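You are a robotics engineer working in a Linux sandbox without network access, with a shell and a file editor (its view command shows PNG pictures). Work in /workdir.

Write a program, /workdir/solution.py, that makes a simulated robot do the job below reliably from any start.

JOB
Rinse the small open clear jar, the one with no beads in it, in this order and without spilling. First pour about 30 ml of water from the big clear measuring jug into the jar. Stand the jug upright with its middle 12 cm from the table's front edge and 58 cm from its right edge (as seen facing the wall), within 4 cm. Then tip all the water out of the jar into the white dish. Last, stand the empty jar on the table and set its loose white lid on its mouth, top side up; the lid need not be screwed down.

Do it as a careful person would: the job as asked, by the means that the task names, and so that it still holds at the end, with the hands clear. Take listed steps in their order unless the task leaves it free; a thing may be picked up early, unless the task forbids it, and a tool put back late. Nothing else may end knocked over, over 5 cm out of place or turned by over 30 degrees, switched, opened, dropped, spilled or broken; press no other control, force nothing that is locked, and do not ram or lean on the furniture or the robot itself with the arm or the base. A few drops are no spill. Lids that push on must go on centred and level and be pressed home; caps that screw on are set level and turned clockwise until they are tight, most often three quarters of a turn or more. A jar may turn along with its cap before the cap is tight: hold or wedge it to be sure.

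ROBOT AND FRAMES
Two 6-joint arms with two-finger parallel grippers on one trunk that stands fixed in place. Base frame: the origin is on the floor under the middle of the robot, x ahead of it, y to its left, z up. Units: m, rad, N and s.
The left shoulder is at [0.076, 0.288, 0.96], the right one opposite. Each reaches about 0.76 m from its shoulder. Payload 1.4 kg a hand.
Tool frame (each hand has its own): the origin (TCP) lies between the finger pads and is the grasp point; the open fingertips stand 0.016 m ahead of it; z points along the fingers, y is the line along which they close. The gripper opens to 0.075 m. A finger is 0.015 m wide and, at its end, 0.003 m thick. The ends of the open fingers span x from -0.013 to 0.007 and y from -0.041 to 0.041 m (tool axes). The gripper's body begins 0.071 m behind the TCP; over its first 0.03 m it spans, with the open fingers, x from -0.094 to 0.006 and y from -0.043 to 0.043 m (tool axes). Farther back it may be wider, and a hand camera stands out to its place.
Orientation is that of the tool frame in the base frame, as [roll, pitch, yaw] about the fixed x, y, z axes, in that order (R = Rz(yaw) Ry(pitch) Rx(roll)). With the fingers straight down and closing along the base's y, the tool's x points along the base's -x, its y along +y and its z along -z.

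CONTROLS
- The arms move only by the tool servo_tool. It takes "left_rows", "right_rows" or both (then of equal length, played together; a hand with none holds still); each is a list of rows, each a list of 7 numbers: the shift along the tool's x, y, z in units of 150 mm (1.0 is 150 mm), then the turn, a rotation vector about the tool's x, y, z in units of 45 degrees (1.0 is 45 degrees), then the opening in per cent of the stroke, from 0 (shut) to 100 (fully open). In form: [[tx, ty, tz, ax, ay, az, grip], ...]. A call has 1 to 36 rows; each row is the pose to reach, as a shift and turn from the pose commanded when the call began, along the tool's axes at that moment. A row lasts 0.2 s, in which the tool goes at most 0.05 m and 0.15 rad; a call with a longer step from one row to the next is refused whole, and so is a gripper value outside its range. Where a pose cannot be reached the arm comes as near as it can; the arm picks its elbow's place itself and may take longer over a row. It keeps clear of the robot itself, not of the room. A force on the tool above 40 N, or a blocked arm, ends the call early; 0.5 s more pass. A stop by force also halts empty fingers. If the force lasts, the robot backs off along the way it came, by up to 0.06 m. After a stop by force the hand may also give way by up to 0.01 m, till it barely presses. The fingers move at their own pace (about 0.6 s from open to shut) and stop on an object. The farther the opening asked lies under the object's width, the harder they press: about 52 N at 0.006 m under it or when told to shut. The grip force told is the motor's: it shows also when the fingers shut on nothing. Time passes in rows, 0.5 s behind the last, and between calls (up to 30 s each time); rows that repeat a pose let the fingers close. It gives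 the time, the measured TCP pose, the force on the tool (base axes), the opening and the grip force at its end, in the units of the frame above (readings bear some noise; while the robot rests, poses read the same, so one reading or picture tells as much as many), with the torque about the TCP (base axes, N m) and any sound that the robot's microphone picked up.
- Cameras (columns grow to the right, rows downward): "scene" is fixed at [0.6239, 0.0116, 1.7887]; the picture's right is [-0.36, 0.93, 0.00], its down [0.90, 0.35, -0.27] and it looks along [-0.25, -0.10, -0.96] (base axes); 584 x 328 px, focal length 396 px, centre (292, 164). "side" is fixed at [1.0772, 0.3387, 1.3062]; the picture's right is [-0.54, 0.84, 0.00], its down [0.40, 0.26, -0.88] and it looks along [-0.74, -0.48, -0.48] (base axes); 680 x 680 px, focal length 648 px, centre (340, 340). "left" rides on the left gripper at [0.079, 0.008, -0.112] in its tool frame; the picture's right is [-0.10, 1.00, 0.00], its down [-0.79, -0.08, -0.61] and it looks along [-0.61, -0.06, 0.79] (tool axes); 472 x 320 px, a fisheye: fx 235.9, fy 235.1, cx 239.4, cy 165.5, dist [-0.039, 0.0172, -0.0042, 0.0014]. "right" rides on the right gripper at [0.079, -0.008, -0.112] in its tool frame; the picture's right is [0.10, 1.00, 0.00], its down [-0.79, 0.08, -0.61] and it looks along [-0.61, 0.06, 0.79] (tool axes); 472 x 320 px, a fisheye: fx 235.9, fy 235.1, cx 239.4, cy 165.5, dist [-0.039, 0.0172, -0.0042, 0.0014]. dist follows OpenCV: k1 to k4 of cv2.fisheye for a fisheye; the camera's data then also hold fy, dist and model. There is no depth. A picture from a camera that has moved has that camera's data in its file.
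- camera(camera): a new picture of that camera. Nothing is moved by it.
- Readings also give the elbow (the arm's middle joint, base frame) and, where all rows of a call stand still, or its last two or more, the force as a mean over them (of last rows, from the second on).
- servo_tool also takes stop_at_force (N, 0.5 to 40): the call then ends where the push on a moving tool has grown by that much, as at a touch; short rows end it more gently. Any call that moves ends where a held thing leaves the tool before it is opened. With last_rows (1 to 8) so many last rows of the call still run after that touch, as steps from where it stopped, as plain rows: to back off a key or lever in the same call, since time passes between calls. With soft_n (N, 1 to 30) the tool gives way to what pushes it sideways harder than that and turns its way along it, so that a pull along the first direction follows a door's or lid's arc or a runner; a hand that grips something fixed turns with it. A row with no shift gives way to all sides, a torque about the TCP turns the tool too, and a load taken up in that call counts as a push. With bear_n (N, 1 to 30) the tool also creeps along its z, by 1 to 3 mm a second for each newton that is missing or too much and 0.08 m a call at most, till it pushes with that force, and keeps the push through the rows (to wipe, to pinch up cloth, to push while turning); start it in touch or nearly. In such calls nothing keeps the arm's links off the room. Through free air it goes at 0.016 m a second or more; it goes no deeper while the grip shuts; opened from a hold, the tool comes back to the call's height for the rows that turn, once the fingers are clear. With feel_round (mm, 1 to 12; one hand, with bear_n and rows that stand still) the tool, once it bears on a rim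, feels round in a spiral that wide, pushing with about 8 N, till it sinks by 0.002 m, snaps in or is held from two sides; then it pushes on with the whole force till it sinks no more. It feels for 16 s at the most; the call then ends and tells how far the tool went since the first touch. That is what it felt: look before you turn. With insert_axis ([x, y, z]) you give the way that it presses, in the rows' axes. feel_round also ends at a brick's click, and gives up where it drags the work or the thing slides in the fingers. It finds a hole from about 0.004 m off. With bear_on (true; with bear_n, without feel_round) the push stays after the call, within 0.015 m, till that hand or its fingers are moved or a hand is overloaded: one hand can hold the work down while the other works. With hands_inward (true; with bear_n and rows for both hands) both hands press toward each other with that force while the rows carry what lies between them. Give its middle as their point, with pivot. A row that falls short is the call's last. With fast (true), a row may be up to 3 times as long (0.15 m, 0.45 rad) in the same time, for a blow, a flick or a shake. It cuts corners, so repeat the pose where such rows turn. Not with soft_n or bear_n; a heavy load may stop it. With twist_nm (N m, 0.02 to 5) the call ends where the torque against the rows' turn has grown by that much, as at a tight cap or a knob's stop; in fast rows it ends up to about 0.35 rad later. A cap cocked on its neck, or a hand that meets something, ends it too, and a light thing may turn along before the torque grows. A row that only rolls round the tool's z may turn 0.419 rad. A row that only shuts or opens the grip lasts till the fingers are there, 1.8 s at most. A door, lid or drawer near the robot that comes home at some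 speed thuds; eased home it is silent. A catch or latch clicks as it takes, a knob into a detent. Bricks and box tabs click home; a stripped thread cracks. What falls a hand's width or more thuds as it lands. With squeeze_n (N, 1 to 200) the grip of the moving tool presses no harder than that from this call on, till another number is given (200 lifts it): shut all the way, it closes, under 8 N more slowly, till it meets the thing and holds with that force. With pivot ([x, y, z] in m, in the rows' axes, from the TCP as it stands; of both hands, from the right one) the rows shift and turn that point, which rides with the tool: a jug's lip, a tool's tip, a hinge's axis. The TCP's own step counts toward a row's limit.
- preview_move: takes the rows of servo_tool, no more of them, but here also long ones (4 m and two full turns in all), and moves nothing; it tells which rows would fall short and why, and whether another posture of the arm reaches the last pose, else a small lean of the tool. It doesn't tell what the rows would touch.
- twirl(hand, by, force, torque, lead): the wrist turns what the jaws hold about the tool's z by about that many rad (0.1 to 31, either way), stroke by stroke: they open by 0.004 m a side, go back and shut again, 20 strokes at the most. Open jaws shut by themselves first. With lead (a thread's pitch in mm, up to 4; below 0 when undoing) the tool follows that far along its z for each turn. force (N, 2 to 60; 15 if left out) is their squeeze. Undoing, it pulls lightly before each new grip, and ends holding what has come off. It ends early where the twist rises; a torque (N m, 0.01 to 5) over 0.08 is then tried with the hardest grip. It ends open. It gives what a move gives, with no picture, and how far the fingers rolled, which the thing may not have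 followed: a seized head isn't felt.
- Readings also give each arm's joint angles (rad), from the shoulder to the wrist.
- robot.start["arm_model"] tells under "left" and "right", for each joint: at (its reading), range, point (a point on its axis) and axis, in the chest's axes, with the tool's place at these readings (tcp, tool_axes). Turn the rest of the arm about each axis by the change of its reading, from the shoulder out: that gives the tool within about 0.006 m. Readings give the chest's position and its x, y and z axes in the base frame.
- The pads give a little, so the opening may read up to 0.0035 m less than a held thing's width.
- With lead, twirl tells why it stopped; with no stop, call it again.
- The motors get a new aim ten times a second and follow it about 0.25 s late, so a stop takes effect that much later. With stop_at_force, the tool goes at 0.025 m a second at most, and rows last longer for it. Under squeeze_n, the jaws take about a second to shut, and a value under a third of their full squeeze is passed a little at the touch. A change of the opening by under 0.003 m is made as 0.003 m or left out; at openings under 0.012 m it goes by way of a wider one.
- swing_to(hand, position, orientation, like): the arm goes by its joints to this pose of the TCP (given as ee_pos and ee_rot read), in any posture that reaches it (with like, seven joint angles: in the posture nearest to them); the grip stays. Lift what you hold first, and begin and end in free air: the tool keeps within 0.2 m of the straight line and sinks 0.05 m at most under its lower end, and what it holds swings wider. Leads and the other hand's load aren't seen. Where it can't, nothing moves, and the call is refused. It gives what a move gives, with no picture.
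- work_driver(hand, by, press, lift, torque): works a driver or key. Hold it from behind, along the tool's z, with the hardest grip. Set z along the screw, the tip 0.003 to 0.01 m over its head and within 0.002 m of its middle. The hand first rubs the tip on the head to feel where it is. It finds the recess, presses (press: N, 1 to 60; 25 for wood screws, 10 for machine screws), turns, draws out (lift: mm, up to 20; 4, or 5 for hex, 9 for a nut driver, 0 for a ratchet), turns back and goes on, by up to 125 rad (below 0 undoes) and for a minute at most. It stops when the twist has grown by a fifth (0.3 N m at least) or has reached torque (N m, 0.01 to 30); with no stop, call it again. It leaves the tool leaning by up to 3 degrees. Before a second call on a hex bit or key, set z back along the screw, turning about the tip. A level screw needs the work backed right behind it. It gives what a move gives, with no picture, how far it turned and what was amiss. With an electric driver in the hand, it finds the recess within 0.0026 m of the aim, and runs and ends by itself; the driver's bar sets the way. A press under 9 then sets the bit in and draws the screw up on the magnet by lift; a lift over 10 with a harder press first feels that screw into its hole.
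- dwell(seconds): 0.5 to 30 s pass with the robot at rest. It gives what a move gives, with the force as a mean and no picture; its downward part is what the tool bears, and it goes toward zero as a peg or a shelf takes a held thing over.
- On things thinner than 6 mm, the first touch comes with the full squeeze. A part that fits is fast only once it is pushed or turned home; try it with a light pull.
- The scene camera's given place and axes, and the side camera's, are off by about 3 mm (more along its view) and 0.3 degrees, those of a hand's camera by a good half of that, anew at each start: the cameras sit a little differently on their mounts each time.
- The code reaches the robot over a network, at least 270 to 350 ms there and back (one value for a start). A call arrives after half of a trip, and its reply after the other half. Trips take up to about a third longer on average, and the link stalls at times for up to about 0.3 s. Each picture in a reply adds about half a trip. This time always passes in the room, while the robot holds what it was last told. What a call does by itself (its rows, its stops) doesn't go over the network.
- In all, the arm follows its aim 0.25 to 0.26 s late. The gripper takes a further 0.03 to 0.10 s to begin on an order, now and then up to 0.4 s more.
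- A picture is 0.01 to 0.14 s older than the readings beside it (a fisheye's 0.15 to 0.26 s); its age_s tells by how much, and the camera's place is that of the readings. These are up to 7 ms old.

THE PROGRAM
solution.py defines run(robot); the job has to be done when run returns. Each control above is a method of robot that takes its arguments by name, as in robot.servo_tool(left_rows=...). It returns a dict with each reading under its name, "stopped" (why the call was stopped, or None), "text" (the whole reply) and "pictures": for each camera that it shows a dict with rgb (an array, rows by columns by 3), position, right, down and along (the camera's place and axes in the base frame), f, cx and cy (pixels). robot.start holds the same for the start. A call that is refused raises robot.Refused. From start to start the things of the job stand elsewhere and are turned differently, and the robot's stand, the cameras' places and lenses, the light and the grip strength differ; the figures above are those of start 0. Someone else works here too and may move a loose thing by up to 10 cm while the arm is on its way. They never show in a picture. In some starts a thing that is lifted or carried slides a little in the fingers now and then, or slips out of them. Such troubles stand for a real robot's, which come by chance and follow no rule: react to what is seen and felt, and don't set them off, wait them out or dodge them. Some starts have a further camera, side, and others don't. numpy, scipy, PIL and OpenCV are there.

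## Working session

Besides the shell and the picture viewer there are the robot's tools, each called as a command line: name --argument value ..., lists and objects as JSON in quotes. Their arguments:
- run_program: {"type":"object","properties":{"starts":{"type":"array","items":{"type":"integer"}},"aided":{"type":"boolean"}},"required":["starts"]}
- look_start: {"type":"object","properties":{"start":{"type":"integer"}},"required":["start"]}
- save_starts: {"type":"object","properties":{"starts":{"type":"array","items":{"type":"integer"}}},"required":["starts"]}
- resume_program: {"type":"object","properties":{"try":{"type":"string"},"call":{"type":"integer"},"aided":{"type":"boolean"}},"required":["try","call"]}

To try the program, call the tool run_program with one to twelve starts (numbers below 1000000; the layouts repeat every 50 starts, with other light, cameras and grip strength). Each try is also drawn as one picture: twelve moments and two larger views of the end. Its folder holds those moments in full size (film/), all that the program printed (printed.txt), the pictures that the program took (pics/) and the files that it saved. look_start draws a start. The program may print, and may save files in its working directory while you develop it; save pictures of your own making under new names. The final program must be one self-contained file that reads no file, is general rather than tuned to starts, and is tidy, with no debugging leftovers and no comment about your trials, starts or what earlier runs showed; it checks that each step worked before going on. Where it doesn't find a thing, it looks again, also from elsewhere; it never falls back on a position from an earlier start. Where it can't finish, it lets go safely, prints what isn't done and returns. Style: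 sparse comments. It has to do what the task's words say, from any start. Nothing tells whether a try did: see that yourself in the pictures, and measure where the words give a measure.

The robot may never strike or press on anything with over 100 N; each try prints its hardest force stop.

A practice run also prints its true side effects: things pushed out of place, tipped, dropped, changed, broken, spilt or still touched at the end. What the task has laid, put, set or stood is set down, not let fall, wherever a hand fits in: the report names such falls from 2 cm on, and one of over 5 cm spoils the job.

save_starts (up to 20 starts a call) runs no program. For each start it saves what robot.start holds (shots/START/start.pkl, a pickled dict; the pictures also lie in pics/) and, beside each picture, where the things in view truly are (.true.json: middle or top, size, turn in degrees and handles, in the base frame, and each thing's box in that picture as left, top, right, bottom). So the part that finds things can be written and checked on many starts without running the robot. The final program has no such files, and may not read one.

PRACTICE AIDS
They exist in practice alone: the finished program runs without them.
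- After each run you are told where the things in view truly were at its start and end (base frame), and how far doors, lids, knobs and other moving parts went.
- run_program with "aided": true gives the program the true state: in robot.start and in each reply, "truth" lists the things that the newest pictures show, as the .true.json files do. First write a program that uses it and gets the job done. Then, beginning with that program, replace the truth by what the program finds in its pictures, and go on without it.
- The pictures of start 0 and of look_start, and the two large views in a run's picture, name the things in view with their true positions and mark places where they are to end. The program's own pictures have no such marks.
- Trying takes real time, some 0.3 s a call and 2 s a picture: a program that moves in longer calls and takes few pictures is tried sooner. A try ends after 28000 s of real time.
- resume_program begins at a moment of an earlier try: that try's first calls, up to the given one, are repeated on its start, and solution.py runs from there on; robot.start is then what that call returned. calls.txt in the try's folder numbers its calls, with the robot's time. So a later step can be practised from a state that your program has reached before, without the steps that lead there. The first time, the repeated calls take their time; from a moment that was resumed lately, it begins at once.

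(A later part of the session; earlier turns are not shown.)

```bash
cd /workdir; cat parts/h_job.py
```

```text
# --------------------------------------------------------------------- job

WANTED_ML = 30.0
JUG_FROM_FRONT, JUG_FROM_RIGHT = 0.12, 0.58
FOUND = {"jar": 0.25, "lid": 0.42, "dish": 0.24, "jug": 0.45}
TRIES = 6


def mirrored(arm, x, y, z, yaw, lean):
    side = 1 if arm.side == "left" else -1
    return pose([x, side * y, z], aim(side * yaw * RAD, lean * RAD))


class Job:
    def __init__(self, robot):
        self.robot, self.table = robot, Table()
        self.arms = self.left, self.right = Arm(robot, "left"), Arm(robot, "right")
        self.planner = Planner(self.arms, self.table)
        self.things, self.grips = self.table.things, {}
        self.overview, self.jug_measured, self.level = None, False, USUAL_LEVEL
        self.misses = dict.fromkeys(FOUND, 0)
        self.poured = 0.0

    # Looking

    def see(self, arm=None):
        camera = arm.side if arm else "scene"
        view = View(self.robot.camera(camera=camera)["pictures"][camera], arm)
        for other in self.arms:
            if other is not arm:
                centres, radii = other.balls(other.q, load=LOADS[None])
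                view.mask_balls(centres, radii + 0.005)
        return view

    def park(self, arm):
        arm.opening, rest = 0.0, mirrored(arm, 0.2, 0.5, 1.0, 52, 11)
        if norm(place(arm.target) - place(rest)) > 0.01:
            self.planner.go(arm, rest)

    def prepare(self):
        for arm in self.arms:
            arm.opening, views = 0.0, []
            if arm.target[2, 3] < 0.95:
                arm.move(pose([*place(arm.target)[:2], 0.96], aim(0, 20 * RAD)))
            for stop in ((0.45, 0.28, 0.99, 45, 25), (0.33, 0.3, 0.99, -20, 10), (0.2, 0.5, 1.0, 52, 11)):
                self.planner.go(arm, mirrored(arm, *stop))
                views.append(self.see(arm))
            arm.calibrate(wrist_skew(views))
        for view in views:
            view.at = self.right.pose_at(view.q) @ view.mount
        views.append(self.see())
        front = table_edge(views, vec(0.6, -0.5, TABLE_Z), Y, -X)
        right = front and table_edge(views, vec(0.62 - front, -0.45, TABLE_Z), 0.4 * X, -Y)
        if right is None:
            raise Trouble("the table's edges were not found")
        self.table.front, self.table.right = 0.6 - front, -0.45 - right
        self.survey(views[-1])

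    def survey(self, view):
        """Finds the things from above; what has not moved keeps its finer place."""
        self.overview = view
        for name in FOUND:
            foot, score = locate(name, view, self.table.spots(0.003))
            if score < FOUND[name] or self.misses[name] > 1:
                self.things.pop(name, None)
                self.misses[name] = 0
            elif name not in self.things or apart(self.things[name], pose(foot)) > 0.02:
                self.note(name, view, foot)
        self.table.map_clutter(view)

    def note(self, name, view, foot):
        self.things[name] = pose(foot)
        if name == "jug":
            self.things[name], self.jug_measured = measure_jug([view], [foot])[0], False

    def find(self, name):
        """A thing's pose; where the fixed camera has missed it, the hands look over the table."""
        for y in (0.25, 0.0, -0.25):
            if name not in self.things:
                arm, middle = self.right if y < 0 else self.left, vec(self.table.front + 0.17, y, TABLE_Z)
                self.planner.go(arm, self.planner.viewpoint(arm, middle, 0.38, (-0.7, 0, 0.7), 0, 65 * RAD))
                view, feet = self.see(arm), self.table.spots(0.003)
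                foot, score = locate(name, view, feet[np.abs(feet[:, 1] - y) < 0.22])
                if score > FOUND[name] + 0.08:
                    self.note(name, view, foot)
                self.park(arm)
        if name not in self.things:
            raise Trouble("the %s was not found" % name)
        return self.things[name]

    def confirm(self, name, view):
        """Updates a thing's place from a close view; true if it stands where it was thought to."""
        thought = place(self.things[name])
        for reach, more in ((0.024, 0.0), (0.12, 0.1)):
            foot, score = locate(name, view, spots(thought, reach, 0.003))
            if score > FOUND[name] + more:
                self.things[name], self.misses[name] = pose(foot, axes(self.things[name])), 0
                return norm((foot - thought)[:2]) < 0.022
        self.misses[name] += 1
        raise Trouble("the %s is not where it was" % name)

    def look_at_jug(self, likely_yaw=None):
        arm, views, feet = self.right, [], []
        arm.opening = 0.0
        for side in (1, -1):
            middle = place(self.things["jug"]) + 0.08 * UP
            azimuth = bearing(middle - BASES["right"]) + side * 50 * RAD
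            self.planner.go(arm, self.planner.viewpoint(arm, middle, 0.27, (-0.38, 0.42 * side, 0.82), azimuth, 52 * RAD))
            views.append(self.see(arm))
            if not self.confirm("jug", views[-1]):
                raise Trouble("the jug has been moved")
            feet.append(place(self.things["jug"]))
        if likely_yaw is None:
            foot, score = locate("jug", self.overview, spots(feet[0], 0.024, 0.003))
            if score > FOUND["jug"]:
                views, feet = views + [self.overview], feet + [foot]
        self.things["jug"], self.level = measure_jug(views, feet, likely_yaw)
        self.jug_measured = True

    def check_unmoved(self, name, view):
        here, around = (locate(name, view, spots(place(self.things[name]), reach, 0.003))[1] for reach in (0.015, 0.12))
        if around > max(FOUND[name], here + 0.2):
            raise Trouble("the %s has been moved" % name)

    # Picking up and setting down

    def easiest(self, arm, grip, thing):
        tools = thing @ grip.poses
        twist = np.abs(wrap(bearing(tools[:, :3, 2]) - bearing(place(thing) - BASES[arm.side])))
        ease = grip.ease(self.planner, arm, tools)
        best = np.argmax(ease.clip(None, 0.8) - 0.15 * twist)
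        return grip.poses[best], ease[best]

    def reach_for(self, arm, grip, grasp=None):
        """Brings the open hand round the thing, having seen just before that it is there."""
        name, arm.opening = grip.thing, grip.opening
        for _ in range(3):
            chosen = self.easiest(arm, grip, self.things[name])[0] if grasp is None else grasp
            self.planner.go(arm, grip.before(self.things[name] @ chosen))
            if name == "jug":
                self.check_unmoved(name, self.see())
            if name == "jug" or self.confirm(name, self.see(arm)):
                self.grips[arm] = grip
                return arm.move(self.things[name] @ chosen, 0.05)
        raise Trouble("the %s does not stay in place" % name)

    def lift(self, arm, grip):
        name = grip.thing
        arm.grip(0.0, squeeze_n=grip.squeeze)
        if not grip.widths[0] < arm.width < grip.widths[1]:
            self.let_go(arm)
            self.jug_measured &= name != "jug"
            raise Trouble("the fingers missed the %s" % name)
        held = inv(arm.tool) @ self.things.pop(name)
        if grip is BY_HANDLE:
            held = inv(pose(place(inv(held)) * [1, 0, 1], axes(grip.poses[0])))
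        elif grip is not BY_RIM:
            held[1, 3] = 0.0
        arm.holds, arm.held, arm.held_width = name, held, arm.width
        if name == "jug":
            arm.bear(JUG_WEIGHT)
        arm.rise(CARRY_HEIGHT, 0.04, learn=0)
        if name == "jug":
            arm.weigh()

    def let_go(self, arm):
        grip, arm.holds = self.grips.pop(arm), None
        arm.grip(grip.opening)
        arm.move(grip.before(arm.target), 0.06)

    def slid(self, arm):
        return max(0, turn_of(axes(BY_HANDLE.poses[0] @ arm.held))[1]) if self.grips[arm] is BY_HANDLE else 0

    def landing(self, arm, stands):
        """The tool's poses for setting down; a jug whose handle has slid in the fingers lands on its toe."""
        return stands @ pose(JUG_TOE, about(Y, self.slid(arm))) @ pose(-JUG_TOE) @ inv(arm.held)

    def set_down(self, arm, where):
        name, end = arm.holds, self.landing(arm, where)
        self.planner.go(arm, shifted(end, UP * CARRY_HEIGHT))
        arm.move(shifted(end, UP * (0 if arm.weight else -0.003)), 0.03, learn=0)
        if arm.weight:
            arm.bear(0.0)
        if self.grips[arm] is BY_HANDLE:
            arm.grip(0.0, squeeze_n=10)
            arm.move(pose(place(where @ inv(arm.held)), axes(end)), 0.02, learn=0)
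        self.things[name] = where
        self.let_go(arm)

    def best_stand(self, arm, feet, worth, turn_cost=0.1):
        """Of these places, in any turn, the one where the held thing is best set down."""
        index, yaw = combinations(np.arange(len(feet)), np.arange(-180, 180, 10) * RAD)
        stands = pose(feet[index], about(UP, yaw))
        tools, grip = self.landing(arm, stands), self.grips[arm]
        ease = np.minimum(self.planner.ease(arm, tools), self.planner.ease(arm, grip.before(tools), (), grip.opening, LOADS[None]))
        turned = np.abs(wrap(bearing(tools[:, :3, 1]) - bearing(arm.target[:3, 1])))
        return stands[np.argmax(2 * ease.clip(None, 0.6) + worth[index] - turn_cost * turned)]

    def put_aside(self, arm):
        feet, now = self.table.spots(0.02), place(arm.target @ arm.held)
        spare = self.table.room(feet) - POSTS[arm.holds][2]
        worth = (spare / 0.02).clip(None, 1) * 2 - 4 * norm((feet - now)[:, :2])
        top = np.argsort(-worth)[:60]
        self.set_down(arm, self.best_stand(arm, feet[top], worth[top]))

    def recover(self):
        for arm in self.arms:
            if arm.holds:
                self.put_aside(arm)
            elif arm in self.grips:
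                self.let_go(arm)
            self.park(arm)
        self.survey(self.see())

    # Filling the jar

    @property
    def jug_goal(self):
        return vec(self.table.front + JUG_FROM_FRONT, self.table.right + JUG_FROM_RIGHT, TABLE_Z)

    def handle_ease(self, jugs):
        return BY_HANDLE.ease(self.planner, self.right, jugs @ BY_HANDLE.poses[0], WHOLE_JUG)

    def turn_jug(self):
        """Takes the jug by its rim and stands it so that its handle is easier to take."""
        arm, jug = self.right, self.things["jug"]
        feet = spots(place(jug), 0.12, 0.03)
        feet = feet[(self.table.room(feet, WHOLE_JUG) > 0.066) & (norm(feet - self.jug_goal) > 0.06)]
        feet = np.concatenate([feet, place(jug)[None]])
        index, by = combinations(np.arange(len(feet)), np.arange(-165, 166, 15) * RAD)
        share = np.linspace(0, 1, 5)[:, None]
        ways = pose(place(jug) + share[..., None] * (feet[index] - place(jug)), about(UP, yaw_of(jug) + share * by))
        askew = np.abs(wrap(yaw_of(ways[-1]) - bearing(feet[index] - BASES["right"])))
        worth = self.handle_ease(ways[-1]).clip(0, 0.7) * 2 - 0.5 * askew - 3 * norm(feet[index] - place(jug)) - 0.1 * np.abs(by)
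        options = []
        for grasp in BY_RIM.poses[BY_RIM.ease(self.planner, arm, jug @ BY_RIM.poses) > 0.1]:
            carry = self.planner.ease(arm, shifted(ways @ grasp, UP * CARRY_HEIGHT), WHOLE_JUG, 0.01, load_balls("jug", inv(grasp)))
            ease = np.minimum(carry.min(0), BY_RIM.ease(self.planner, arm, ways[[0, -1]] @ grasp).min(0))
            score = worth + ease.clip(None, 0.6) + 30 * (ease - 0.15).clip(None, 0)
            options.append((score.max(), grasp, ways[-1, np.argmax(score)]))
        if not options:
            raise Trouble("the jug is out of reach")
        _, grasp, stand = max(options, key=lambda option: option[0])
        self.reach_for(arm, BY_RIM, grasp)
        self.lift(arm, BY_RIM)
        self.jug_measured = False
        self.set_down(arm, stand)
        self.look_at_jug(yaw_of(stand))

    def plan_pouring(self, feet):
        """How well the jar could be filled at these places and then be taken, and which way the spout should point."""
        onset, held = brimming_tilt(self.level), inv(BY_HANDLE.poses[0])
        askew = np.arange(0, 51, 10)[:, None] * RAD
        ways = bearing(feet - BASES["right"]) + askew
        jugs = pouring(feet, ways, np.array([FIRST_TILT, onset / 2, onset, onset + 6 * RAD])[:, None, None], onset)
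        pour = self.planner.ease(self.right, jugs @ inv(held), WHOLE_JUG + ("jar", "left"), 0.02, load_balls("jug", held)).min(0)
        pour = np.minimum(pour, (place(jugs[0])[..., 0] - self.table.front) / 0.04) - 0.25 * askew
        take = JAR_TO_TIP.ease(self.planner, self.left, pose(feet)[:, None] @ JAR_TO_TIP.poses[::2], WHOLE_JUG + ("right",)).max(1)
        best = np.argmax(pour, 0), np.arange(len(feet))
        return np.min([pour[best], take, (norm((feet - self.jug_goal)[:, :2]) - 0.09) / 0.03], 0), ways[best]

    def move_jar(self):
        """Stands the jar where it is easier to fill, if there is need and such a place."""
        foot, feet = place(self.things["jar"]), self.table.spots(0.015)
        now = self.plan_pouring(foot[None])[0][0]
        if now > 0.4:
            return
        feet = feet[(self.table.room(feet, ("jar",)) > 0.042) & (norm(feet - BASES["right"]) < 0.65)]
        ease = self.plan_pouring(feet)[0]
        worth = 3 * ease.clip(None, 0.8) + 12 * self.table.room(feet, ("jar",)).clip(0, 0.07) - 2 * norm(feet - foot)
        top = np.argsort(-worth)[:30]
        if ease[top[0]] < now + 0.15:
            return
        arm = max(self.arms, key=lambda a: min(0.3, self.easiest(a, JAR_TO_MOVE, self.things["jar"])[1]))
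        self.reach_for(arm, JAR_TO_MOVE)
        self.lift(arm, JAR_TO_MOVE)
        self.set_down(arm, self.best_stand(arm, feet[top], worth[top]))
        self.things["jar"] = pose(place(self.things["jar"]))
        self.park(arm)

    def arrange(self):
        """Stands the jar and the jug so that the jug can be taken by its handle and poured."""
        for name in FOUND:
            self.find(name)
        if not self.jug_measured:
            self.look_at_jug()
            self.park(self.right)
        self.move_jar()
        for _ in range(4):
            if self.handle_ease(self.things["jug"][None])[0] > 0.25:
                return self.park(self.right)
            self.turn_jug()
        raise Trouble("the jug's handle is out of reach")

    def look_down_at(self, name, arm):
        arm.opening, middle = 0.0, place(self.things[name]) + 0.03 * UP
        azimuth = bearing(middle - BASES[arm.side])
        self.planner.go(arm, self.planner.viewpoint(arm, middle, 0.24, (-0.29, 0.0, 0.95), azimuth, 70 * RAD))
        return self.confirm(name, self.see(arm))

    def watch_jar(self, way):
        """Brings the left camera to where it sees the jar and the coming jug from the side."""
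        arm, grasp, onset = self.left, BY_HANDLE.poses[0], brimming_tilt(self.level)
        if not self.look_down_at("jar", arm):
            raise Trouble("the jar has been moved")
        foot = place(self.things["jar"])
        coming = np.array([self.things["jug"], *pouring(foot, way, np.linspace(FIRST_TILT, onset, 3), onset)]) @ grasp
        taken = self.right.balls(self.right.solve(np.array([BY_HANDLE.before(coming[0]), *coming])), 0.06, load_balls("jug", inv(grasp)))
        self.planner.go(arm, self.planner.viewpoint(arm, foot + UP * JAR_RING_Z, 0.24, (-0.29, -0.14, 0.95), way - 85 * RAD, 24 * RAD, taken))
        view = self.see(arm)
        if not self.confirm("jar", view):
            raise Trouble("the jar has been moved")
        ring = place(self.things["jar"]) + UP * JAR_RING_Z
        self.things["jar"] = shifted(self.things["jar"], view.onto_plane(ring, foot, heading(way + np.pi / 2)))

    def aim_sideways(self, scene_shift, most):
        """Corrects the jug's place in the right hand by where its water is seen from above."""
        arm, above = self.right, self.see()
        above.at = shifted(above.at, scene_shift)
        arm.held = arm.held @ pose(Y * np.clip(water_aside(above, arm.tool @ arm.held, self.level), -most, most))

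    def watch_jug(self):
        """Corrects the jug's pose in the right hand by what the left hand sees."""
        arm, view = self.right, self.see(self.left)
        thought = arm.tool @ arm.held
        seen, score = fit_held_jug(view, thought, place(inv(arm.held)))
        if score < 0.33:
            raise Trouble("the jug was not seen beside the jar")
        arm.held = inv(arm.tool) @ shifted(seen, view.onto_plane(apply(seen, JUG_LIP), place(thought), thought[:3, 1]))
        if inv(arm.held)[2, 3] - BY_HANDLE.poses[0, 2, 3] > 0.015 or self.slid(arm) > 22 * RAD:
            raise Trouble("the jug has slid too far in the fingers")
        if locate("jar", view, spots(place(self.things["jar"]), 0.006, 0.002))[1] < 0.7 * FOUND["jar"]:
            raise Trouble("the jar has been moved")
        return view

    def pour(self, way, scene_shift):
        arm, onset = self.right, brimming_tilt(self.level)
        jar = place(self.things["jar"])

        def tool(tilt):
            return pouring(jar, way, tilt, onset) @ inv(arm.held)

        self.planner.go(arm, tool(FIRST_TILT))
        tilt = FIRST_TILT
        for end in (FIRST_TILT, 0.55 * onset, onset - 10 * RAD, onset - 4 * RAD):
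            arm.run(arm.solve(tool(np.linspace(tilt, end, 8)[1:])), 0.06, learn=0.5)
            tilt, dry = end, self.watch_jug()
            self.aim_sideways(scene_shift, 0.015 if tilt < 0.6 * onset else 0.005)
        foot, dry = refine(rate_jar, dry, jar, (1.0,), 0.003)[0], None if self.poured else dry
        limit = onset + 8 * RAD
        for _ in range(3):
            rise = 0.0
            for _ in range(60):
                if self.poured + 1.3 * rise >= WANTED_ML - 3 or tilt > limit:
                    break
                tilt += 0.05 * RAD * max(0, (9 if self.poured < 5 else 6) - rise)
                arm.follow([arm.solve(tool(tilt))], learn=0.15 * (self.poured == 0))
                self.poured, before = water_in_jar(self.see(self.left), foot, dry), self.poured
                rise = max(0, self.poured - before)
                limit = tilt + 3.5 * RAD if rise > 1 else limit
            arm.follow(arm.solve(tool(tilt - np.array([3, 5]) * RAD)), learn=0)
            self.robot.dwell(seconds=1.5)
            self.poured = water_in_jar(self.see(self.left), foot, dry)
            if self.poured > WANTED_ML - 5 or tilt > limit:
                break
            tilt -= 1.0 * RAD
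            arm.move(tool(tilt), 0.02, apply(arm.held, JUG_LIP), learn=0)
        arm.run(arm.solve(tool(np.linspace(tilt - 6 * RAD, FIRST_TILT, 12))), 0.08)
        if self.poured < WANTED_ML - 6:
            raise Trouble("too little water ran into the jar")

    def fill(self):
        self.arrange()
        if not self.confirm("jar", self.see()):
            raise Trouble("the jar has been moved")
        from_above = place(self.things["jar"])
        way = self.plan_pouring(from_above[None])[1][0]
        self.watch_jar(way)
        self.reach_for(self.right, BY_HANDLE)
        self.lift(self.right, BY_HANDLE)
        self.pour(way, place(self.things["jar"]) - from_above)
        print("About %.0f ml are in the jar." % self.poured)

    def stand_jug(self):
        arm = self.right
        self.park(self.left)
        if not arm.holds:
            self.find("jug")
            self.look_at_jug()
            if apart(self.things["jug"], pose(self.jug_goal)) < 0.02:
                return self.park(arm)
            grip = BY_HANDLE if self.handle_ease(self.things["jug"][None])[0] > 0.25 else BY_RIM
            self.reach_for(arm, grip)
            self.lift(arm, grip)
        feet = spots(self.jug_goal, 0.016, 0.008)
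        stand = self.best_stand(arm, feet, -40 * norm(feet - self.jug_goal))
        self.jug_measured = False
        self.set_down(arm, stand @ pose(0.006 * X))
        self.park(arm)
        view = self.see()
        self.confirm("jug", view)
        if apart(self.things["jug"], pose(self.jug_goal)) > 0.028:
            raise Trouble("the jug does not stand at its place")

    # Emptying and closing the jar

    def plan_tipping(self):
        """The tool's poses as a function of the jar's tilt, in degrees."""
        arm, dish = self.left, place(self.things["dish"])
        choices = combinations(np.arange(-180, 180, 10) * RAD, np.arange(-45, 46, 15) * RAD, (-0.2, 0, 0.2), (0.008, 0.022))
        tilts = np.array([30, 50, 70, 90, 105, 118])[:, None] * RAD
        held = arm.held @ pose(rot=about(UP, bearing(inv(arm.held)[:3, 2])))
        tools = tipping(dish, *choices, tilts) @ inv(held)
        ease = self.planner.ease(arm, tools, ("dish",)).min(0)
        turned = np.abs(wrap(bearing(tools[0, :, :3, 1]) - bearing(arm.target[:3, 1])))
        best = np.argmax(ease.clip(None, 0.8) - 0.25 * np.abs(choices[1]) - 0.3 * np.abs(choices[2]) - 5 * choices[3] - 0.05 * turned)
        if ease[best] < 0:
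            raise Trouble("the jar cannot be tipped over the dish")
        return lambda tilt: tipping(place(self.things["dish"]), *[c[best] for c in choices], np.asarray(tilt) * RAD) @ inv(held)

    def beside_dish(self, tool):
        """An upright pose near where the tipping begins that leaves the dish in the fixed camera's sight."""
        arm, upright, dish = self.left, tool(0.01), place(self.things["dish"])
        side, turned = combinations(np.arange(-90, 91, 15) * RAD, np.arange(-60, 61, 15) * RAD)
        feet = dish - 0.088 * heading(bearing(upright[:3, 2]) + turned + side) + CARRY_HEIGHT * UP
        tools = pose(feet, about(UP, turned) @ axes(upright @ arm.held)) @ inv(arm.held)
        centres, radii = arm.balls(arm.solve(tools))
        in_sight = (norm(np.cross(centres - dish, unit(place(self.overview.at) - dish))) - radii).min(-1).clip(None, 0.045)
        cost = apart(tools, arm.target) + 2 * apart(tools, tool(33)) + 0.1 * np.abs(turned) + 0.1 * np.abs(side)
        return tools[np.argmax(2 * self.planner.ease(arm, tools).clip(None, 0.6) + 15 * in_sight - cost)]

    def stand_jar(self):
        """Stands the jar where its lid is easily brought to it."""
        arm, feet, lid = self.left, self.table.spots(0.02), place(self.find("lid"))
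        room = self.table.room(feet)
        feet, room = feet[room > 0.04], room[room > 0.04]
        capping = BY_SKIRT.ease(self.planner, arm, pose(feet + UP * LID_SEAT)[:, None] @ BY_SKIRT.poses[::3]).max(1)
        worth = 2 * capping.clip(None, 0.8) + 20 * room.clip(0, 0.065) - 3 * norm(feet - lid)
        top = np.argsort(-worth)[:30]
        self.set_down(arm, self.best_stand(arm, feet[top], worth[top]))
        self.things["jar"] = pose(place(self.things["jar"]))

    def empty(self):
        arm = self.left
        for name in ("dish", "lid", "jar"):
            self.find(name)
        self.look_down_at("dish", arm)
        self.reach_for(arm, JAR_TO_TIP)
        self.lift(arm, JAR_TO_TIP)
        for _ in range(3):
            tool, dish = self.plan_tipping(), self.things["dish"]
            self.planner.go(arm, self.beside_dish(tool))
            self.confirm("dish", self.see())
            if apart(dish, self.things["dish"]) < 0.014:
                self.things["dish"] = dish
                break
        else:
            raise Trouble("the dish does not stay in place")
        self.planner.go(arm, tool(33))
        # Tipped slowly, the water would cling to the jar's wall and run off beside the dish.
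        arm.follow(arm.solve(tool(np.r_[35, 39, np.arange(45, 108, 7.6), 112, 116, 118])), learn=0)
        self.robot.dwell(seconds=3)
        arm.run(arm.solve(tool(np.linspace(118, 30, 20))), 0.14)
        self.stand_jar()
        view = self.see(arm)
        self.confirm("jar", view)
        if water_in_jar(view, place(self.things["jar"])) > 11:
            raise Trouble("there is still water in the jar")

    def lid_seen(self, view, thought, shift, tilt):
        lid, score = fit(rate_lid_edges, view, thought, np.array([shift] * 3 + [tilt, tilt, 0]), (3.0, 2.0, 1.0))
        if score < 0.3:
            raise Trouble("the lid is not where it was")
        return lid

    def see_held_lid(self):
        """A view past the lid in the left hand, whose pose in the fingers it updates."""
        arm, view = self.left, self.see(self.left)
        arm.held = inv(arm.tool) @ self.lid_seen(view, arm.tool @ arm.held, 0.003, 0.04)
        view.mask_balls(apply(arm.tool, arm.load[:, :3]), arm.load[:, 3])
        return view

    def set_lid(self):
        arm = self.left
        self.reach_for(arm, BY_SKIRT)
        self.things["lid"] = self.lid_seen(self.see(arm), self.things["lid"], 0.004, 0.005)
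        floor = self.things["lid"][2, 3]
        self.lift(arm, BY_SKIRT)
        for _ in range(3):
            above = self.best_stand(arm, place(self.things["jar"])[None] + UP * (JAR_HEIGHT + 0.028), np.zeros(1), 0.3)
            self.planner.go(arm, above @ inv(arm.held))
            view = self.see_held_lid()
            if self.confirm("jar", view):
                break
        else:
            raise Trouble("the jar does not stay in place")
        for height in (0.014, 0.008, 0.004, 0.003, 0.003, 0.003, 0.003, 0.003):
            foot, _ = refine(rate_jar, view, np.r_[place(self.things["jar"])[:2], floor], (2.0, 1.0), 0.0004)
            self.things["jar"], miss = pose(foot), foot + UP * JAR_HEIGHT - place(arm.tool @ arm.held)
            if height <= 0.003 and norm(miss[:2]) < 0.0012:
                break
            arm.move(shifted(arm.target, miss + UP * height), 0.02, learn=0)
            view = self.see_held_lid()
        arm.rise(foot[2] + JAR_HEIGHT - 0.001 - (arm.tool @ arm.held)[2, 3], 0.015, learn=0)
        # Opened only a little at first, the fingers keep the lid from sliding off while it settles.
        arm.holds = None
        arm.grip(arm.width + 0.005)
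        self.let_go(arm)

    def centre_lid(self):
        """Lid and jar are equally wide: fingers that close lightly on both bring a lid that hangs on the rim into line."""
        arm, jar, last = self.left, self.things["jar"], np.zeros(3)
        seat, tools = shifted(jar, UP * LID_SEAT), jar @ JAR_AND_LID.poses
        for pinches in range(5):
            view = self.see(arm)
            lid = self.lid_seen(view, seat, 0.005, 0.1)
            if likeness("lid", view, place(lid)[None])[0] < 0.35:
                raise Trouble("the lid is not on the jar")
            leaning, slack = lid[:3, 2] * [1, 1, 0], 1 + 0.25 * pinches
            if norm(leaning) < 0.07 * slack and lid[2, 3] - seat[2, 3] < 0.0025 * slack:
                return True
            closing = tools[:, :3, 1]
            worth = 5 * np.abs(closing @ leaning) - 0.6 * np.abs(closing @ last) + 0.1 * closing @ arm.target[:3, 1]
            tool = tools[np.argmax(3 * JAR_AND_LID.ease(self.planner, arm, tools).clip(None, 0.6) + worth)]
            self.planner.go(arm, JAR_AND_LID.before(tool))
            arm.move(tool, 0.05)
            self.grips[arm], last = JAR_AND_LID, tool[:3, 1]
            arm.grip(0.0, squeeze_n=JAR_AND_LID.squeeze)
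            self.let_go(arm)
        return False

    def cap(self):
        self.find("jar")
        self.find("lid")
        self.set_lid()
        level = self.centre_lid()
        self.park(self.left)
        if not level:
            print("Not done: the lid lies on the jar, but not level.")


def run(robot):
    job = Job(robot)
    steps = [(job.prepare, "finding the table"), (job.fill, "pouring 30 ml into the jar"), (job.stand_jug, "standing the jug"),
             (job.empty, "emptying the jar into the dish"), (job.cap, "setting the lid on the jar")]
    failures = 0
    while steps:
        try:
            if failures:
                job.recover()
            if failures >= TRIES:
                break
            steps[0][0]()
            steps, failures = steps[1:], 0
        except (Trouble, robot.Refused) as trouble:
            print("While %s: %s." % (steps[0][1], trouble))
            failures += 1
            if failures > TRIES + 1:
                break
    print("Not done: %s." % "; ".join(what for _, what in steps) if steps else "Done.")
```

```bash
cd /workdir; cat parts/a_geom.py parts/b_kin.py parts/f_plan.py parts/g_grip.py
```

```text
"""Rinse the spare jar: pour 30 ml into it, stand the jug, empty it into the dish, set its lid on."""
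import cv2
import numpy as np
from scipy.spatial.transform import Rotation

RAD = np.pi / 180
X, Y, UP = np.eye(3)
TABLE_Z = 0.76


class Trouble(Exception):
    pass


# ---------------------------------------------------------------- geometry
# Poses are 4 x 4 arrays; most functions also take whole stacks of them.

def about(axis, angle):
    k = np.cross(np.eye(3), axis)
    angle = np.asarray(angle)[..., None, None]
    return np.eye(3) + np.sin(angle) * k + (1 - np.cos(angle)) * (k @ k)


def turn(v):
    v = np.asarray(v, float)
    return Rotation.from_rotvec(v.reshape(-1, 3)).as_matrix().reshape(v.shape[:-1] + (3, 3))


def turn_of(rot):
    return Rotation.from_matrix(rot.reshape(-1, 3, 3)).as_rotvec().reshape(rot.shape[:-1])


def vec(*parts):
    return np.stack(np.broadcast_arrays(*parts), -1).astype(float)


def norm(v):
    return np.linalg.norm(v, axis=-1)


def unit(v):
    return v / (norm(v)[..., None] + 1e-12)


def pose(p=(0, 0, 0), rot=np.eye(3)):
    t = np.zeros(np.broadcast_shapes(np.shape(p)[:-1], rot.shape[:-2]) + (4, 4))
    t[..., :3, :3], t[..., :3, 3], t[..., 3, 3] = rot, p, 1
    return t


def place(t):
    return t[..., :3, 3]


def axes(t):
    return t[..., :3, :3]


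def inv(t):
    back = np.swapaxes(axes(t), -1, -2)
    return pose(-(back @ place(t)[..., None])[..., 0], back)


def apply(t, points):
    points = np.asarray(points, float)
    if points.ndim == 1:
        return axes(t) @ points + place(t)
    return points @ np.swapaxes(axes(t), -1, -2) + (place(t)[..., None, :] if t.ndim > 2 else place(t))


def shifted(t, by):
    return pose(place(t) + by, axes(t))


def heading(a):
    return vec(np.cos(a), np.sin(a), 0)


def bearing(v):
    return np.arctan2(v[..., 1], v[..., 0])


def yaw_of(t):
    return bearing(t[..., :3, 0])


def wrap(a):
    return (a + np.pi) % (2 * np.pi) - np.pi


def apart(a, b):
    return norm(place(a)[..., :2] - place(b)[..., :2])


def standing(x, y, yaw=0.0):
    return pose(vec(x, y, TABLE_Z), about(UP, yaw))


def between(a, b, t, pivot=(0, 0, 0)):
    t = np.asarray(t)[..., None]
    rot = axes(a) @ turn(t * turn_of(axes(a).T @ axes(b)))
    return pose((1 - t) * apply(a, pivot) + t * apply(b, pivot) - rot @ np.asarray(pivot, float), rot)


def combinations(*choices):
    return [c.ravel() for c in np.meshgrid(*choices, indexing="ij")]


# -------------------------------------------------------------- kinematics

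DOWN = np.diag([-1.0, 1.0, -1.0])
BASES = {"left": np.array([0.06, 0.3, 0.96]), "right": np.array([0.06, -0.3, 0.96])}
SHOULDER_OUT, UPPER_ARM, FOREARM, WRIST = 0.02, 0.264, np.array([0.245, 0.0, 0.06]), 0.074
WRIST_TO_TCP = np.array([0.044, 0.0, 0.1663])
CAMERA_AT = np.array([0.079, 0.0, -0.112])
LOW = np.array([-2.5, -1.536, 0.5, -1.536, -1.536, -2.059])
HIGH = np.array([2.5, 2.059, 3.054, 1.536, 1.536, 2.059])
STROKE = 0.075

# Balls (x, y, z, radius) that cover a finger and the rest of the hand.
FINGER_BALLS = np.array([[-0.003, 0.001, 0.009, 0.009], [-0.003, 0.004, -0.02, 0.01], [-0.033, 0.004, -0.02, 0.01],
                         [-0.005, 0.01, -0.055, 0.013], [-0.042, 0.01, -0.055, 0.013], [-0.075, 0.01, -0.06, 0.013]])
HAND_BALLS = np.array([[x, y, -0.09, 0.022] for x in (-0.074, -0.014) for y in (-0.03, 0.03)]
                      + [[-0.044, 0, -0.135, 0.033], [-0.044, 0, -0.175, 0.036], [0.04, 0, -0.125, 0.01], [0.086, 0, -0.12, 0.016]])


def aim(yaw, lean):
    """Fingers down, leaning by `lean` toward `yaw`, with the camera behind them."""
    return about(UP, yaw) @ about(Y, -np.asarray(lean)) @ DOWN


def hand_axes(q):
    link = about(UP, q[..., 0]) @ about(Y, q[..., 1:4].sum(-1) - np.pi)
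    return link @ about(X, q[..., 4]) @ about(UP, q[..., 5]) @ DOWN


def chain(side, q):
    """The tool's pose, and a point and the axis of each joint."""
    plane = about(UP, q[..., 0])
    shoulder = BASES[side] + plane @ X * SHOULDER_OUT
    elbow = shoulder + plane @ about(Y, q[..., 1]) @ UP * UPPER_ARM
    pitch = elbow + plane @ about(Y, q[..., 1] + q[..., 2] - np.pi / 2) @ FOREARM
    link = plane @ about(Y, q[..., 1:4].sum(-1) - np.pi)
    wrist, rot = pitch - link @ UP * WRIST, hand_axes(q)
    points = np.stack([0 * wrist + BASES[side], shoulder, elbow, pitch, wrist, wrist], -2)
    pins = np.stack([plane @ UP, plane @ Y, plane @ Y, plane @ Y, link @ X, -rot @ UP], -2)
    return pose(wrist + rot @ WRIST_TO_TCP, rot), points, pins


def joints(side, tool):
    """Joint angles for a tool pose; beyond reach the elbow's angle falls under its limit."""
    w = apply(tool, -WRIST_TO_TCP) - BASES[side]
    m = about(UP, -bearing(w)) @ axes(tool) @ DOWN
    pitch = np.arctan2(m[..., 0, 2], m[..., 2, 2])
    u = norm(w[..., :2]) + WRIST * np.sin(pitch) - SHOULDER_OUT
    v = w[..., 2] + WRIST * np.cos(pitch)
    fore = norm(FOREARM)
    cos = (u * u + v * v - UPPER_ARM ** 2 - fore ** 2) / (2 * UPPER_ARM * fore)
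    bend = np.where(cos < 1, np.arccos(np.clip(cos, -1, 1)), 1 - cos)
    lift = np.arctan2(u, v) - np.arctan2(fore * np.sin(bend), UPPER_ARM + fore * np.cos(bend))
    elbow = bend + np.arctan2(FOREARM[2], FOREARM[0])
    return vec(bearing(w), lift, elbow, pitch + np.pi - lift - elbow,
               -np.arcsin(np.clip(m[..., 1, 2], -1, 1)), np.arctan2(m[..., 1, 0], m[..., 1, 1]))


def margin(q):
    return np.minimum(q - LOW, HIGH - q).min(-1)




# ---------------------------------------------------------------- planning

# Upright cylinders (thing, shift along its x, radius, height) that stand for the things.
POSTS = {"jug": ("jug", 0.0, 0.059, 0.146), "spout": ("jug", 0.055, 0.018, 0.146), "handle": ("jug", -0.083, 0.019, 0.141),
         "jar": ("jar", 0.0, 0.024, 0.058), "lid": ("lid", 0.0, 0.023, 0.012), "dish": ("dish", 0.0, 0.041, 0.024)}
WHOLE_JUG = ("jug", "spout", "handle")
CELL, WORK_DEPTH, WORK_WIDTH = 0.004, 0.42, 1.0
CLUTTER_HEIGHT, CRUISE_Z = 0.025, TABLE_Z + 0.14
MOUNT_FRONT, MOUNT_TOP, BASE_RADIUS, BETWEEN_ARMS = 0.18, 0.885, 0.08, 0.012


def eased(t):
    t = np.clip(t, 0, 1)
    return t * t * (3 - 2 * t)


def to_balls(points, centres, radii):
    centres, radii = centres.reshape(-1, 3), np.resize(radii, centres.size // 3)
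    return (np.sqrt(((points ** 2).sum(-1)[..., None] - 2 * points @ centres.T + (centres ** 2).sum(-1)).clip(0)) - radii).min(-1)


class Table:
    """The table's edges, its clutter, and the poses of the job's things that stand on it."""

    def __init__(self):
        self.things, self.front, self.right = {}, 0.0, 0.0
        self.to_clutter = np.ones((2, 2), np.float32)

    def spots(self, step):
        return vec(*combinations(self.front + np.arange(0.015, WORK_DEPTH, step), np.arange(0, WORK_WIDTH, step) - WORK_WIDTH / 2), TABLE_Z)

    def posts(self, skip=()):
        return np.array([[*apply(self.things[thing], X * along)[:2], radius, TABLE_Z + height]
                         for name, (thing, along, radius, height) in POSTS.items()
                         if name not in skip and thing in self.things] + [[9, 9, 0, 0]])

    def map_clutter(self, view):
        cells = vec(*np.meshgrid(self.front + np.arange(150) * CELL, self.right + np.arange(360) * CELL), TABLE_Z)
        *colour, clear = view.read(view.project(cells), 0.8)
        levels = np.uint8((np.dstack([50 * colour[0], 128 + 150 * colour[1], 128 + 150 * colour[2]]) - [30, 0, 0]).clip(0, 255))
        odd = (cv2.absdiff(levels, cv2.medianBlur(levels, 41)).max(-1) > 11) & (cells[..., 0] > self.front + 0.03)
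        eye = place(view.at)
        for x, y, radius, top in self.posts()[:-1]:
            for z in np.linspace(TABLE_Z, top, 4):
                grow = (eye[2] - TABLE_Z) / (eye[2] - z)
                odd[norm(cells - eye - (vec(x, y, z) - eye) * grow) < radius * grow + 0.015] = False
        self.to_clutter = CELL * cv2.distanceTransform(np.uint8(~odd & (clear > 0.5)), cv2.DIST_L2, 5)

    def bare(self, points):
        return sample(self.to_clutter, (points[..., :2] - [self.front, self.right]) / CELL)

    def room(self, points, skip=()):
        """Free radius on the table round these points."""
        posts = self.posts(skip)
        things = (norm(points[..., None, :2] - posts[:, :2]) - posts[:, 2]).min(-1)
        return np.min([things, self.bare(points), points[..., 0] - self.front], 0)


class Planner:
    """Rates poses and paths: an ease of 1 is roomy, one under 0 hits something or is out of reach."""

    def __init__(self, arms, table):
        self.arms, self.table = arms, table

    def gap(self, arm, centres, radii, skip):
        posts = self.table.posts(skip)
        aside = norm(centres[..., None, :2] - posts[:, :2]) - posts[:, 2]
        above = centres[..., 2:] - posts[:, 3]
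        things = (np.hypot(aside.clip(0), above.clip(0)) + np.maximum(aside, above).clip(None, 0)).min(-1)
        height = centres[..., 2] - TABLE_Z
        clutter = np.maximum(height - CLUTTER_HEIGHT, self.table.bare(centres)) + 0.022
        mount = np.maximum(centres[..., 0] - MOUNT_FRONT, centres[..., 2] - MOUNT_TOP)
        gaps = [things, height + 0.014, clutter, mount, norm(centres - BASES[arm.side]) - BASE_RADIUS]
        for other in self.arms:
            if other is not arm and other.side not in skip:
                gaps.append(to_balls(centres, *other.balls(other.q)) - BETWEEN_ARMS)
        return (np.min(gaps, 0) - radii).min(-1)

    def ease(self, arm, tools, skip=(), opening=None, load=None):
        q = arm.solve(tools)
        ease = (margin(q) / 0.25).clip(None, 1)
        near = ease > -0.5
        if near.any():
            ease[near] = np.minimum(ease[near], self.gap(arm, *arm.balls(q[near], opening, load), skip) / 0.02)
        return ease

    def viewpoint(self, arm, target, distance, sight, azimuth, elevation, taken=None):
        """A pose, clear of the balls `taken`, from which the hand's camera sees the target along `sight`, about that way."""
        yaw, lean, farther = combinations(np.arange(-180, 180, 8) * RAD, np.arange(-16, 57, 8) * RAD, (0, 0.03, 0.07))
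        rot = aim(yaw, lean)
        rays = rot @ unit(np.array(sight))
        tools = pose(target - (distance + farther[:, None]) * rays - rot @ CAMERA_AT, rot)
        wanted = heading(azimuth) * np.cos(elevation) - UP * np.sin(elevation)
        ease = self.ease(arm, tools, opening=0)
        if taken:
            centres, radii = arm.balls(arm.solve(tools), 0)
            ease = np.minimum(ease, ((to_balls(centres, *taken) - radii).min(-1) - BETWEEN_ARMS) / 0.02)
        return tools[np.argmax(2 * ease.clip(None, 0.7) - norm(rays - wanted) - 4 * farther)]

    def route(self, arm, goal, skip):
        """Loads are carried low and over the table, so that a slip does little harm; an empty hand travels high."""
        start, t = arm.target, np.linspace(0, 1, 32)
        share = eased((t - 0.12) / 0.76)
        middle = arm.load[:, :3].mean(0) if arm.holds else np.zeros(3)
        direct = arm.pose_at(arm.goal + share[:, None] * (arm.solve(goal) - arm.goal)) @ pose(middle)
        if arm.holds:
            direct = between(start @ pose(middle), goal @ pose(middle), share)
            either_way = pose(place(direct), about(UP, np.outer([0, 2, -2], np.pi * share)) @ axes(direct))
            direct = either_way[np.argmin(np.abs(arm.solve(either_way @ pose(-middle))[..., 5]).max(1).clip(2))]
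        aside = heading(bearing(place(direct[-1]) - place(direct[0])) + np.pi / 2)
        humps = np.sin(np.outer([1, 2], np.pi * share))
        lifts = np.stack([eased(t / 0.25) * (1 - share), eased((1 - t) / 0.25) * share])
        cruise = 0 if arm.holds or apart(start, goal) < 0.05 else (CRUISE_Z - np.array([start[2, 3], goal[2, 3]])).clip(0)

        def paths(x):
            shift = (x[:, :2] @ humps)[..., None] * aside + ((cruise + x[:, 2:4].clip(0)) @ lifts)[..., None] * UP
            return pose(place(direct) + shift, about(UP, x[:, 4:] * humps[0]) @ axes(direct))

        def ease(x):
            ease = self.ease(arm, paths(x) @ pose(-middle), skip, max(arm.width, arm.opening))
            return ease - np.minimum(0, ease[:, :1]) * (t < 0.3)

        def rate(x):
            points, eases = place(paths(x)), ease(x)
            risk = 10 * points[..., 2] + 20 * (self.table.front + 0.04 - points[..., 0]).clip(0) if arm.holds else 0
            cost = (((1 - eases) ** 2 + risk).mean(1) + 0.6 * norm(np.diff(points, axis=1)).sum(1) + 0.1 * np.abs(x[:, 4]))
            return 0.4 * eases.min(1) + 5 * (eases.min(1) - 0.2).clip(None, 0) - cost

        best = np.zeros(5)
        if ease(best[None]).min() < 0.8:
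            best, _ = maximise(rate, best, [0.07, 0.03, 0.04, 0.04, 0.35], 7, 54)
        return arm.solve(paths(best[None])[0] @ pose(-middle)), ease(best[None]).min()

    def go(self, arm, goal, skip=()):
        path, ease = self.route(arm, goal, skip)
        if ease < -1e-6:
            raise Trouble("no free way for the %s arm" % arm.side)
        arm.run(path, 0.09 if arm.holds else 0.18)


# ------------------------------------------------------- grips and motions

class Grip:
    """Ways to hold a thing: `poses` of the tool in its frame, each reached from `up` above and `back` behind."""

    def __init__(self, thing, poses, up, back, opening, squeeze, widths, touches):
        self.thing, self.poses, self.up, self.back = thing, poses, up, back
        self.opening, self.squeeze, self.widths, self.touches = opening, squeeze, widths, touches

    def before(self, tools):
        return shifted(tools, UP * self.up - self.back * heading(bearing(tools[..., :3, 2])))

    def ease(self, planner, arm, tools, skip=()):
        return planner.ease(arm, np.stack([tools, self.before(tools)]), self.touches + skip, self.opening, LOADS[None]).min(0)


def rim_poses():
    side, way, lean = combinations(np.array([-138, -90, 90, 138]) * RAD, (1, -1), np.array([15, 30, 45]) * RAD)
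    return pose(rot=about(UP, side)) @ pose(vec(0.0555, way * 0.007, 0.119), about(Y, 3 * RAD) @ aim(way * 90 * RAD, lean))


def round_poses(height, leans, reach):
    rot = aim(*combinations(np.arange(-180, 180, 10) * RAD, np.array(leans) * RAD))
    return pose(UP * height - rot @ np.array(reach), rot)


BY_HANDLE = Grip("jug", pose([-0.077, 0, 0.098], aim(0, np.array([79 * RAD]))), 0.014, 0.043, 0.06, 200, (0.014, 0.026), ("handle",))
BY_RIM = Grip("jug", rim_poses(), 0.06, 0.0, 0.045, 200, (0.002, 0.014), WHOLE_JUG)
JAR_TO_TIP = Grip("jar", round_poses(0.03, [50], [0, 0, 0]), 0.06, 0.03, STROKE, 20, (0.039, 0.048), ("jar",))
JAR_TO_MOVE = Grip("jar", round_poses(0.03, [20, 35, 50], [0, 0, 0]), 0.06, 0.03, STROKE, 20, (0.039, 0.048), ("jar",))
BY_SKIRT = Grip("lid", round_poses(0.003, [20], [0.003, 0, 0.016]), 0.065, 0.0, 0.07, 15, (0.04, 0.048), ("lid",))
JAR_AND_LID = Grip("jar", round_poses(0.032, [20, 32], [0, 0, 0.016]), 0.08, 0.0, 0.07, 8, (0.04, 0.05), ("jar",))

JUG_WEIGHT, CARRY_HEIGHT = 6.2, 0.014
JUG_TOE, FIRST_TILT = np.array([0.0505, 0.0, 0.0]), 15 * RAD


def pouring(jar, way, tilt, onset):
    """Poses of the jug: its toe stays low over the table, and from the onset on it tilts about its lip."""
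    def rise(angle):
        return (about(Y, angle) @ (JUG_LIP - JUG_TOE))[..., 2]

    share = np.minimum(np.asarray(tilt) / onset, 1)
    toe = CARRY_HEIGHT + (0.069 - rise(onset) - CARRY_HEIGHT) * eased(share)
    lip = jar + heading(way) * (0.001 - 0.036 * (1 - share))[..., None] + UP * (toe + rise(share * onset))[..., None]
    rot = about(UP, way) @ about(Y, tilt)
    return pose(lip - rot @ JUG_LIP, rot)


def tipping(dish, azimuth, spin, drift, rise, tilt):
    """Poses of the jar with its lip over the dish."""
    way = azimuth + drift * (tilt - 90 * RAD)
    rot = about(UP, way) @ about(Y, tilt)
    height = 0.038 + np.maximum(0.04 / np.tan(np.minimum(tilt, 90 * RAD)), rise * eased((tilt - 70 * RAD) / (50 * RAD)))
    return pose(dish + height[..., None] * UP + 0.003 * heading(way) - rot @ JAR_LIP, rot @ about(UP, spin))
```

```bash
cd /workdir; cat dev/hooks.py dev/lg.sh dev/replay.py dev/mk.sh; ls runs | tail -12; bash dev/lg.sh 028 10 | cut -c1-220 | sed -n 1,400p | tail -130
```

```text
import pickle as _pk, sys as _sys
np.set_printoptions(precision=1,suppress=True,linewidth=200,legacy='1.25')
LOG=[]; TXT=[]; TRUE={}; JOB=[]; CLK=[0]
def say(*a): TXT.append('%d t%.0f '%(len(LOG)-1,CLK[0])+' '.join(str(x) for x in a))
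def _where():
    f=_sys._getframe(2); out=[]
    while f:
        if isinstance(f.f_locals.get('self'),Job) and not f.f_code.co_name.startswith('_'): out.append(f.f_code.co_name)
        f=f.f_back
    return '/'.join(out[::-1])
def _jug(t):
    c=np.array(t['centre']); h=np.array(t['handles'][0]); v=c-h
    yaw=np.arctan2(v[1],v[0]); pitch=np.arctan2(-v[2],np.hypot(v[0],v[1]))-np.arctan2(0.0075,0.0805)
    y2=t['yaw']*RAD+np.pi
    if t['tilt']>45 or (t['tilt']==0 and abs(wrap(y2-yaw))<0.03): yaw=y2
    if t['tilt']==0: pitch=0
    rot=about(UP,yaw)@about(Y,pitch)
    return pose(c-rot@[-0.0145,0,0.0725],rot)
def _truth(r):
    if 'truth' not in r: return
    tb=[t for t in LOG[0][2]['truth'] if t['name']=='work table'][0]['top'][:2]
    for t in r['truth']:
        n={'water jug':'jug','spare bead jar':'jar','jar lid':'lid','sorting dish':'dish'}.get(t['name'])
        if n=='dish' and min(np.linalg.norm(np.array(t['centre'][:2])-tb-o) for o in ([-.07,.33],[.01,.42]))<0.01: continue
        if n:
            p=_jug(t) if n=='jug' else pose(np.array(t['centre'])-UP*dict(jar=.029,lid=.006,dish=.0115)[n])
            if n in TRUE and apart(p,TRUE[n])>0.02 and JOB and n in JOB[0].things and apart(JOB[0].things[n],p)>0.02 and apart(JOB[0].things[n],TRUE[n])<0.015: say('*** MOVED',n,(place(p)-place(TRUE[n]))*1e3)
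            TRUE[n]=p; TRUE[n+'_tilt']=t['tilt']
class Spy:
    def __init__(s,r): s._r=r; s.start=r.start; s.Refused=r.Refused; LOG.append(('start',{},r.start,{})); _truth(r.start)
    def __getattr__(s,n):
        f=getattr(s._r,n)
        def g(**kw):
            r=f(**kw); CLK[0]=r.get('clock',CLK[0]); nt={'where':_where()}
            if JOB:
                nt['things']={k:v.copy() for k,v in JOB[0].things.items()}; nt['level']=JOB[0].level
                nt['arms']={a.side:dict(q=a.q.copy(),goal=a.goal.copy(),skew=a.skew.copy(),bias=a.bias.copy(),held=a.held.copy(),holds=a.holds,weight=a.weight,tool=a.tool,reading=a.reading,width=a.width) for a in JOB[0].arms}
            LOG.append((n,kw,r,nt)); _truth(r)
            if 'out of reach' in r.get('text','') or r.get('stopped'): say('!!',r.get('stopped'),nt['where'])
            for l in r.get('text','').split('\n'):
                if 'sound' in l or 'heard' in l: say('SOUND',l[:100])
            return r
        return g
def _wrap(cls,name,after):
    f=getattr(cls,name) if cls else globals()[name]
    def g(*a,**k):
        try: out=f(*a,**k)
        except Trouble as e:
            if not hasattr(e,'said'): e.said=1; say('TROUBLE in',name,':',e)
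            raise
        after(out,*a,**k); return out
    setattr(cls,name,g) if cls else globals().__setitem__(name,g)
def _err(n,p): return (place(p)-place(TRUE[n]))*1e3 if n in TRUE else place(p)*1e3
_init=Job.__init__
def _i(s,r): _init(s,r); JOB.append(s)
Job.__init__=_i
_SC=[0]
_wrap(None,'locate',lambda o,*a:_SC.__setitem__(0,o[1]))
_FIT=[]
_wrap(None,'fit',lambda o,*a:_FIT.append(round(float(o[1]),2)))
def _fits(): o=list(_FIT); _FIT.clear(); return o
_wrap(Job,'prepare',lambda o,s:say('skew',s.left.skew[3:]/RAD,s.right.skew[3:]/RAD,'edges %.3f %.3f'%(s.table.front,s.table.right)))
_wrap(Job,'survey',lambda o,s,v:say('survey',{k:_err(k,p).round().tolist() for k,p in s.things.items()}))
_wrap(Job,'confirm',lambda o,s,n,v:say('confirm',n,o,'%.2f'%_SC[0],_err(n,s.things[n])))
_wrap(Job,'look_at_jug',lambda o,s,*a:say('jug',_err('jug',s.things['jug']),'yaw %.1f'%(wrap(yaw_of(s.things['jug'])-(yaw_of(TRUE['jug']) if TRUE else 0))/RAD),'level %.4f onset %.1f'%(s.level,brimming_tilt(s.level)/RAD)))
_wrap(Job,'lift',lambda o,s,arm,g:say('lift',g.thing,arm.side,'w %.4f'%arm.width,'weight %.1f'%arm.weight,'track',(place(arm.tool)-place(arm.target))*1e3))
_wrap(Job,'set_down',lambda o,s,arm,w:say('set_down',place(w)*1e3))
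_wrap(Job,'reach_for',lambda o,s,arm,g,*a:say('reach',g.thing,'track',(place(arm.tool)-place(arm.target))*1e3))
def _wj(o,s,*a):
    J=s.right.tool@s.right.held; t='tilt %.1f'%(np.arccos(J[2,2])/RAD)
    if TRUE: t+=' true %.1f lip err %s true lip-jar %s'%(np.arccos(TRUE['jug'][2,2])/RAD,(apply(J,JUG_LIP)-apply(TRUE['jug'],JUG_LIP))*1e3,(apply(TRUE['jug'],JUG_LIP)-place(TRUE['jar']))@about(UP,bearing((s.right.tool@s.right.held)[:3,1])-np.pi/2)*1e3)
    say('watch_jug',_fits(),t)
_wrap(Job,'watch_jug',_wj)
def _w(o,*a):
    s=JOB[0]; t=''
    if s.right.holds: t='tilt %.1f goal %.1f'%(np.arccos((s.right.tool@s.right.held)[2,2])/RAD,np.arccos((s.right.target@s.right.held)[2,2])/RAD)+(' true %.1f %s'%(np.arccos(TRUE['jug'][2,2])/RAD,(apply(TRUE['jug'],JUG_LIP)-place(TRUE['jar']))@about(UP,bearing((s.right.tool@s.right.held)[:3,1])-np.pi/2)*1e3) if TRUE else '')
    say('ml %.1f'%o,t)
_wrap(None,'water_in_jar',_w)
_wrap(Job,'watch_jar',lambda o,s,*a:say('watch_jar',_err('jar',s.things['jar'])))
_wrap(None,'water_aside',lambda o,*a:say('aside %.1f'%(o*1e3)))
_wrap(Job,'lid_seen',lambda o,s,*a:say('lid_seen',_fits(),_err('lid',o),'tilt %.1f'%(np.arccos(min(1,o[2,2]))/RAD),'z %.1f'%((o[2,3]-s.things['jar'][2,3])*1e3),'like %.2f'%likeness('lid',a[0],place(o)[None])[0],TRUE and ('true',(place(TRUE['lid'])-place(TRUE['jar']))*1e3,TRUE['lid_tilt'])))
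_wrap(Job,'see_held_lid',lambda o,s:say('  held lid - jar',(place(s.left.tool@s.left.held)-place(s.things['jar']))*1e3))
_wrap(Job,'set_lid',lambda o,s,*a:say('set_lid jar',_err('jar',s.things['jar'])))
for _n in ('fill','stand_jug','empty','cap','recover','turn_jug','move_jar'): _wrap(Job,_n,lambda o,s,n=_n:say('== end',n))
_run=run
def run(robot):
    try: _run(Spy(robot))
    finally:
        _pk.dump(LOG,open('log.pkl','wb')); open('log.txt','w').write('\n'.join(TXT)+'\n')
# lg.sh run start [pattern to drop]
grep -v -E " ml 0.0|== end (move_jar|recover)|${3:-zzzz}" /workdir/runs/0$1_start$2/log.txt | sed 's/  */ /g; s/\[ /[/g' | cut -c1-165
import sys,pickle,glob
run,s,a,b=map(int,sys.argv[1:5]); cams=sys.argv[5:] or ['left']
L=pickle.load(open(glob.glob(f'/workdir/runs/{run:03d}_start{s}')[0]+'/log.pkl','rb'))
calls=[(n,kw) for n,kw,r,nt in L[a:b+1] if n!='camera']
open('/workdir/solution.py','w').write('''import pickle
CALLS=%r
def run(robot):
    out=[]
    for n,kw in CALLS:
        r=getattr(robot,n)(**kw); out.append((n,kw,r,{}))
        for c in %r: out.append(('camera',{'camera':c},robot.camera(camera=c),{}))
    pickle.dump(out,open('log.pkl','wb'))
'''%(calls,cams))
#!/bin/bash
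cd /workdir
python3 - "$@" <<'P'
import glob,sys
src='\n\n\n'.join(open(f).read().strip('\n') for f in sorted(glob.glob('parts/*.py')))+'\n'
for a in sys.argv[1:]: src+=open('dev/%s.py'%a).read()
compile(src,'s','exec'); open('solution.py','w').write(src); print(len(src.split('\n')),'lines')
P
026_start2
026_start3
026_start4
026_start6
026_start7
027_start3
028_start10
028_start3
028_start6
028_start7
028_start8
028_start9grep: /workdir/runs/0028_start10/log.txt: No such file or directory
```

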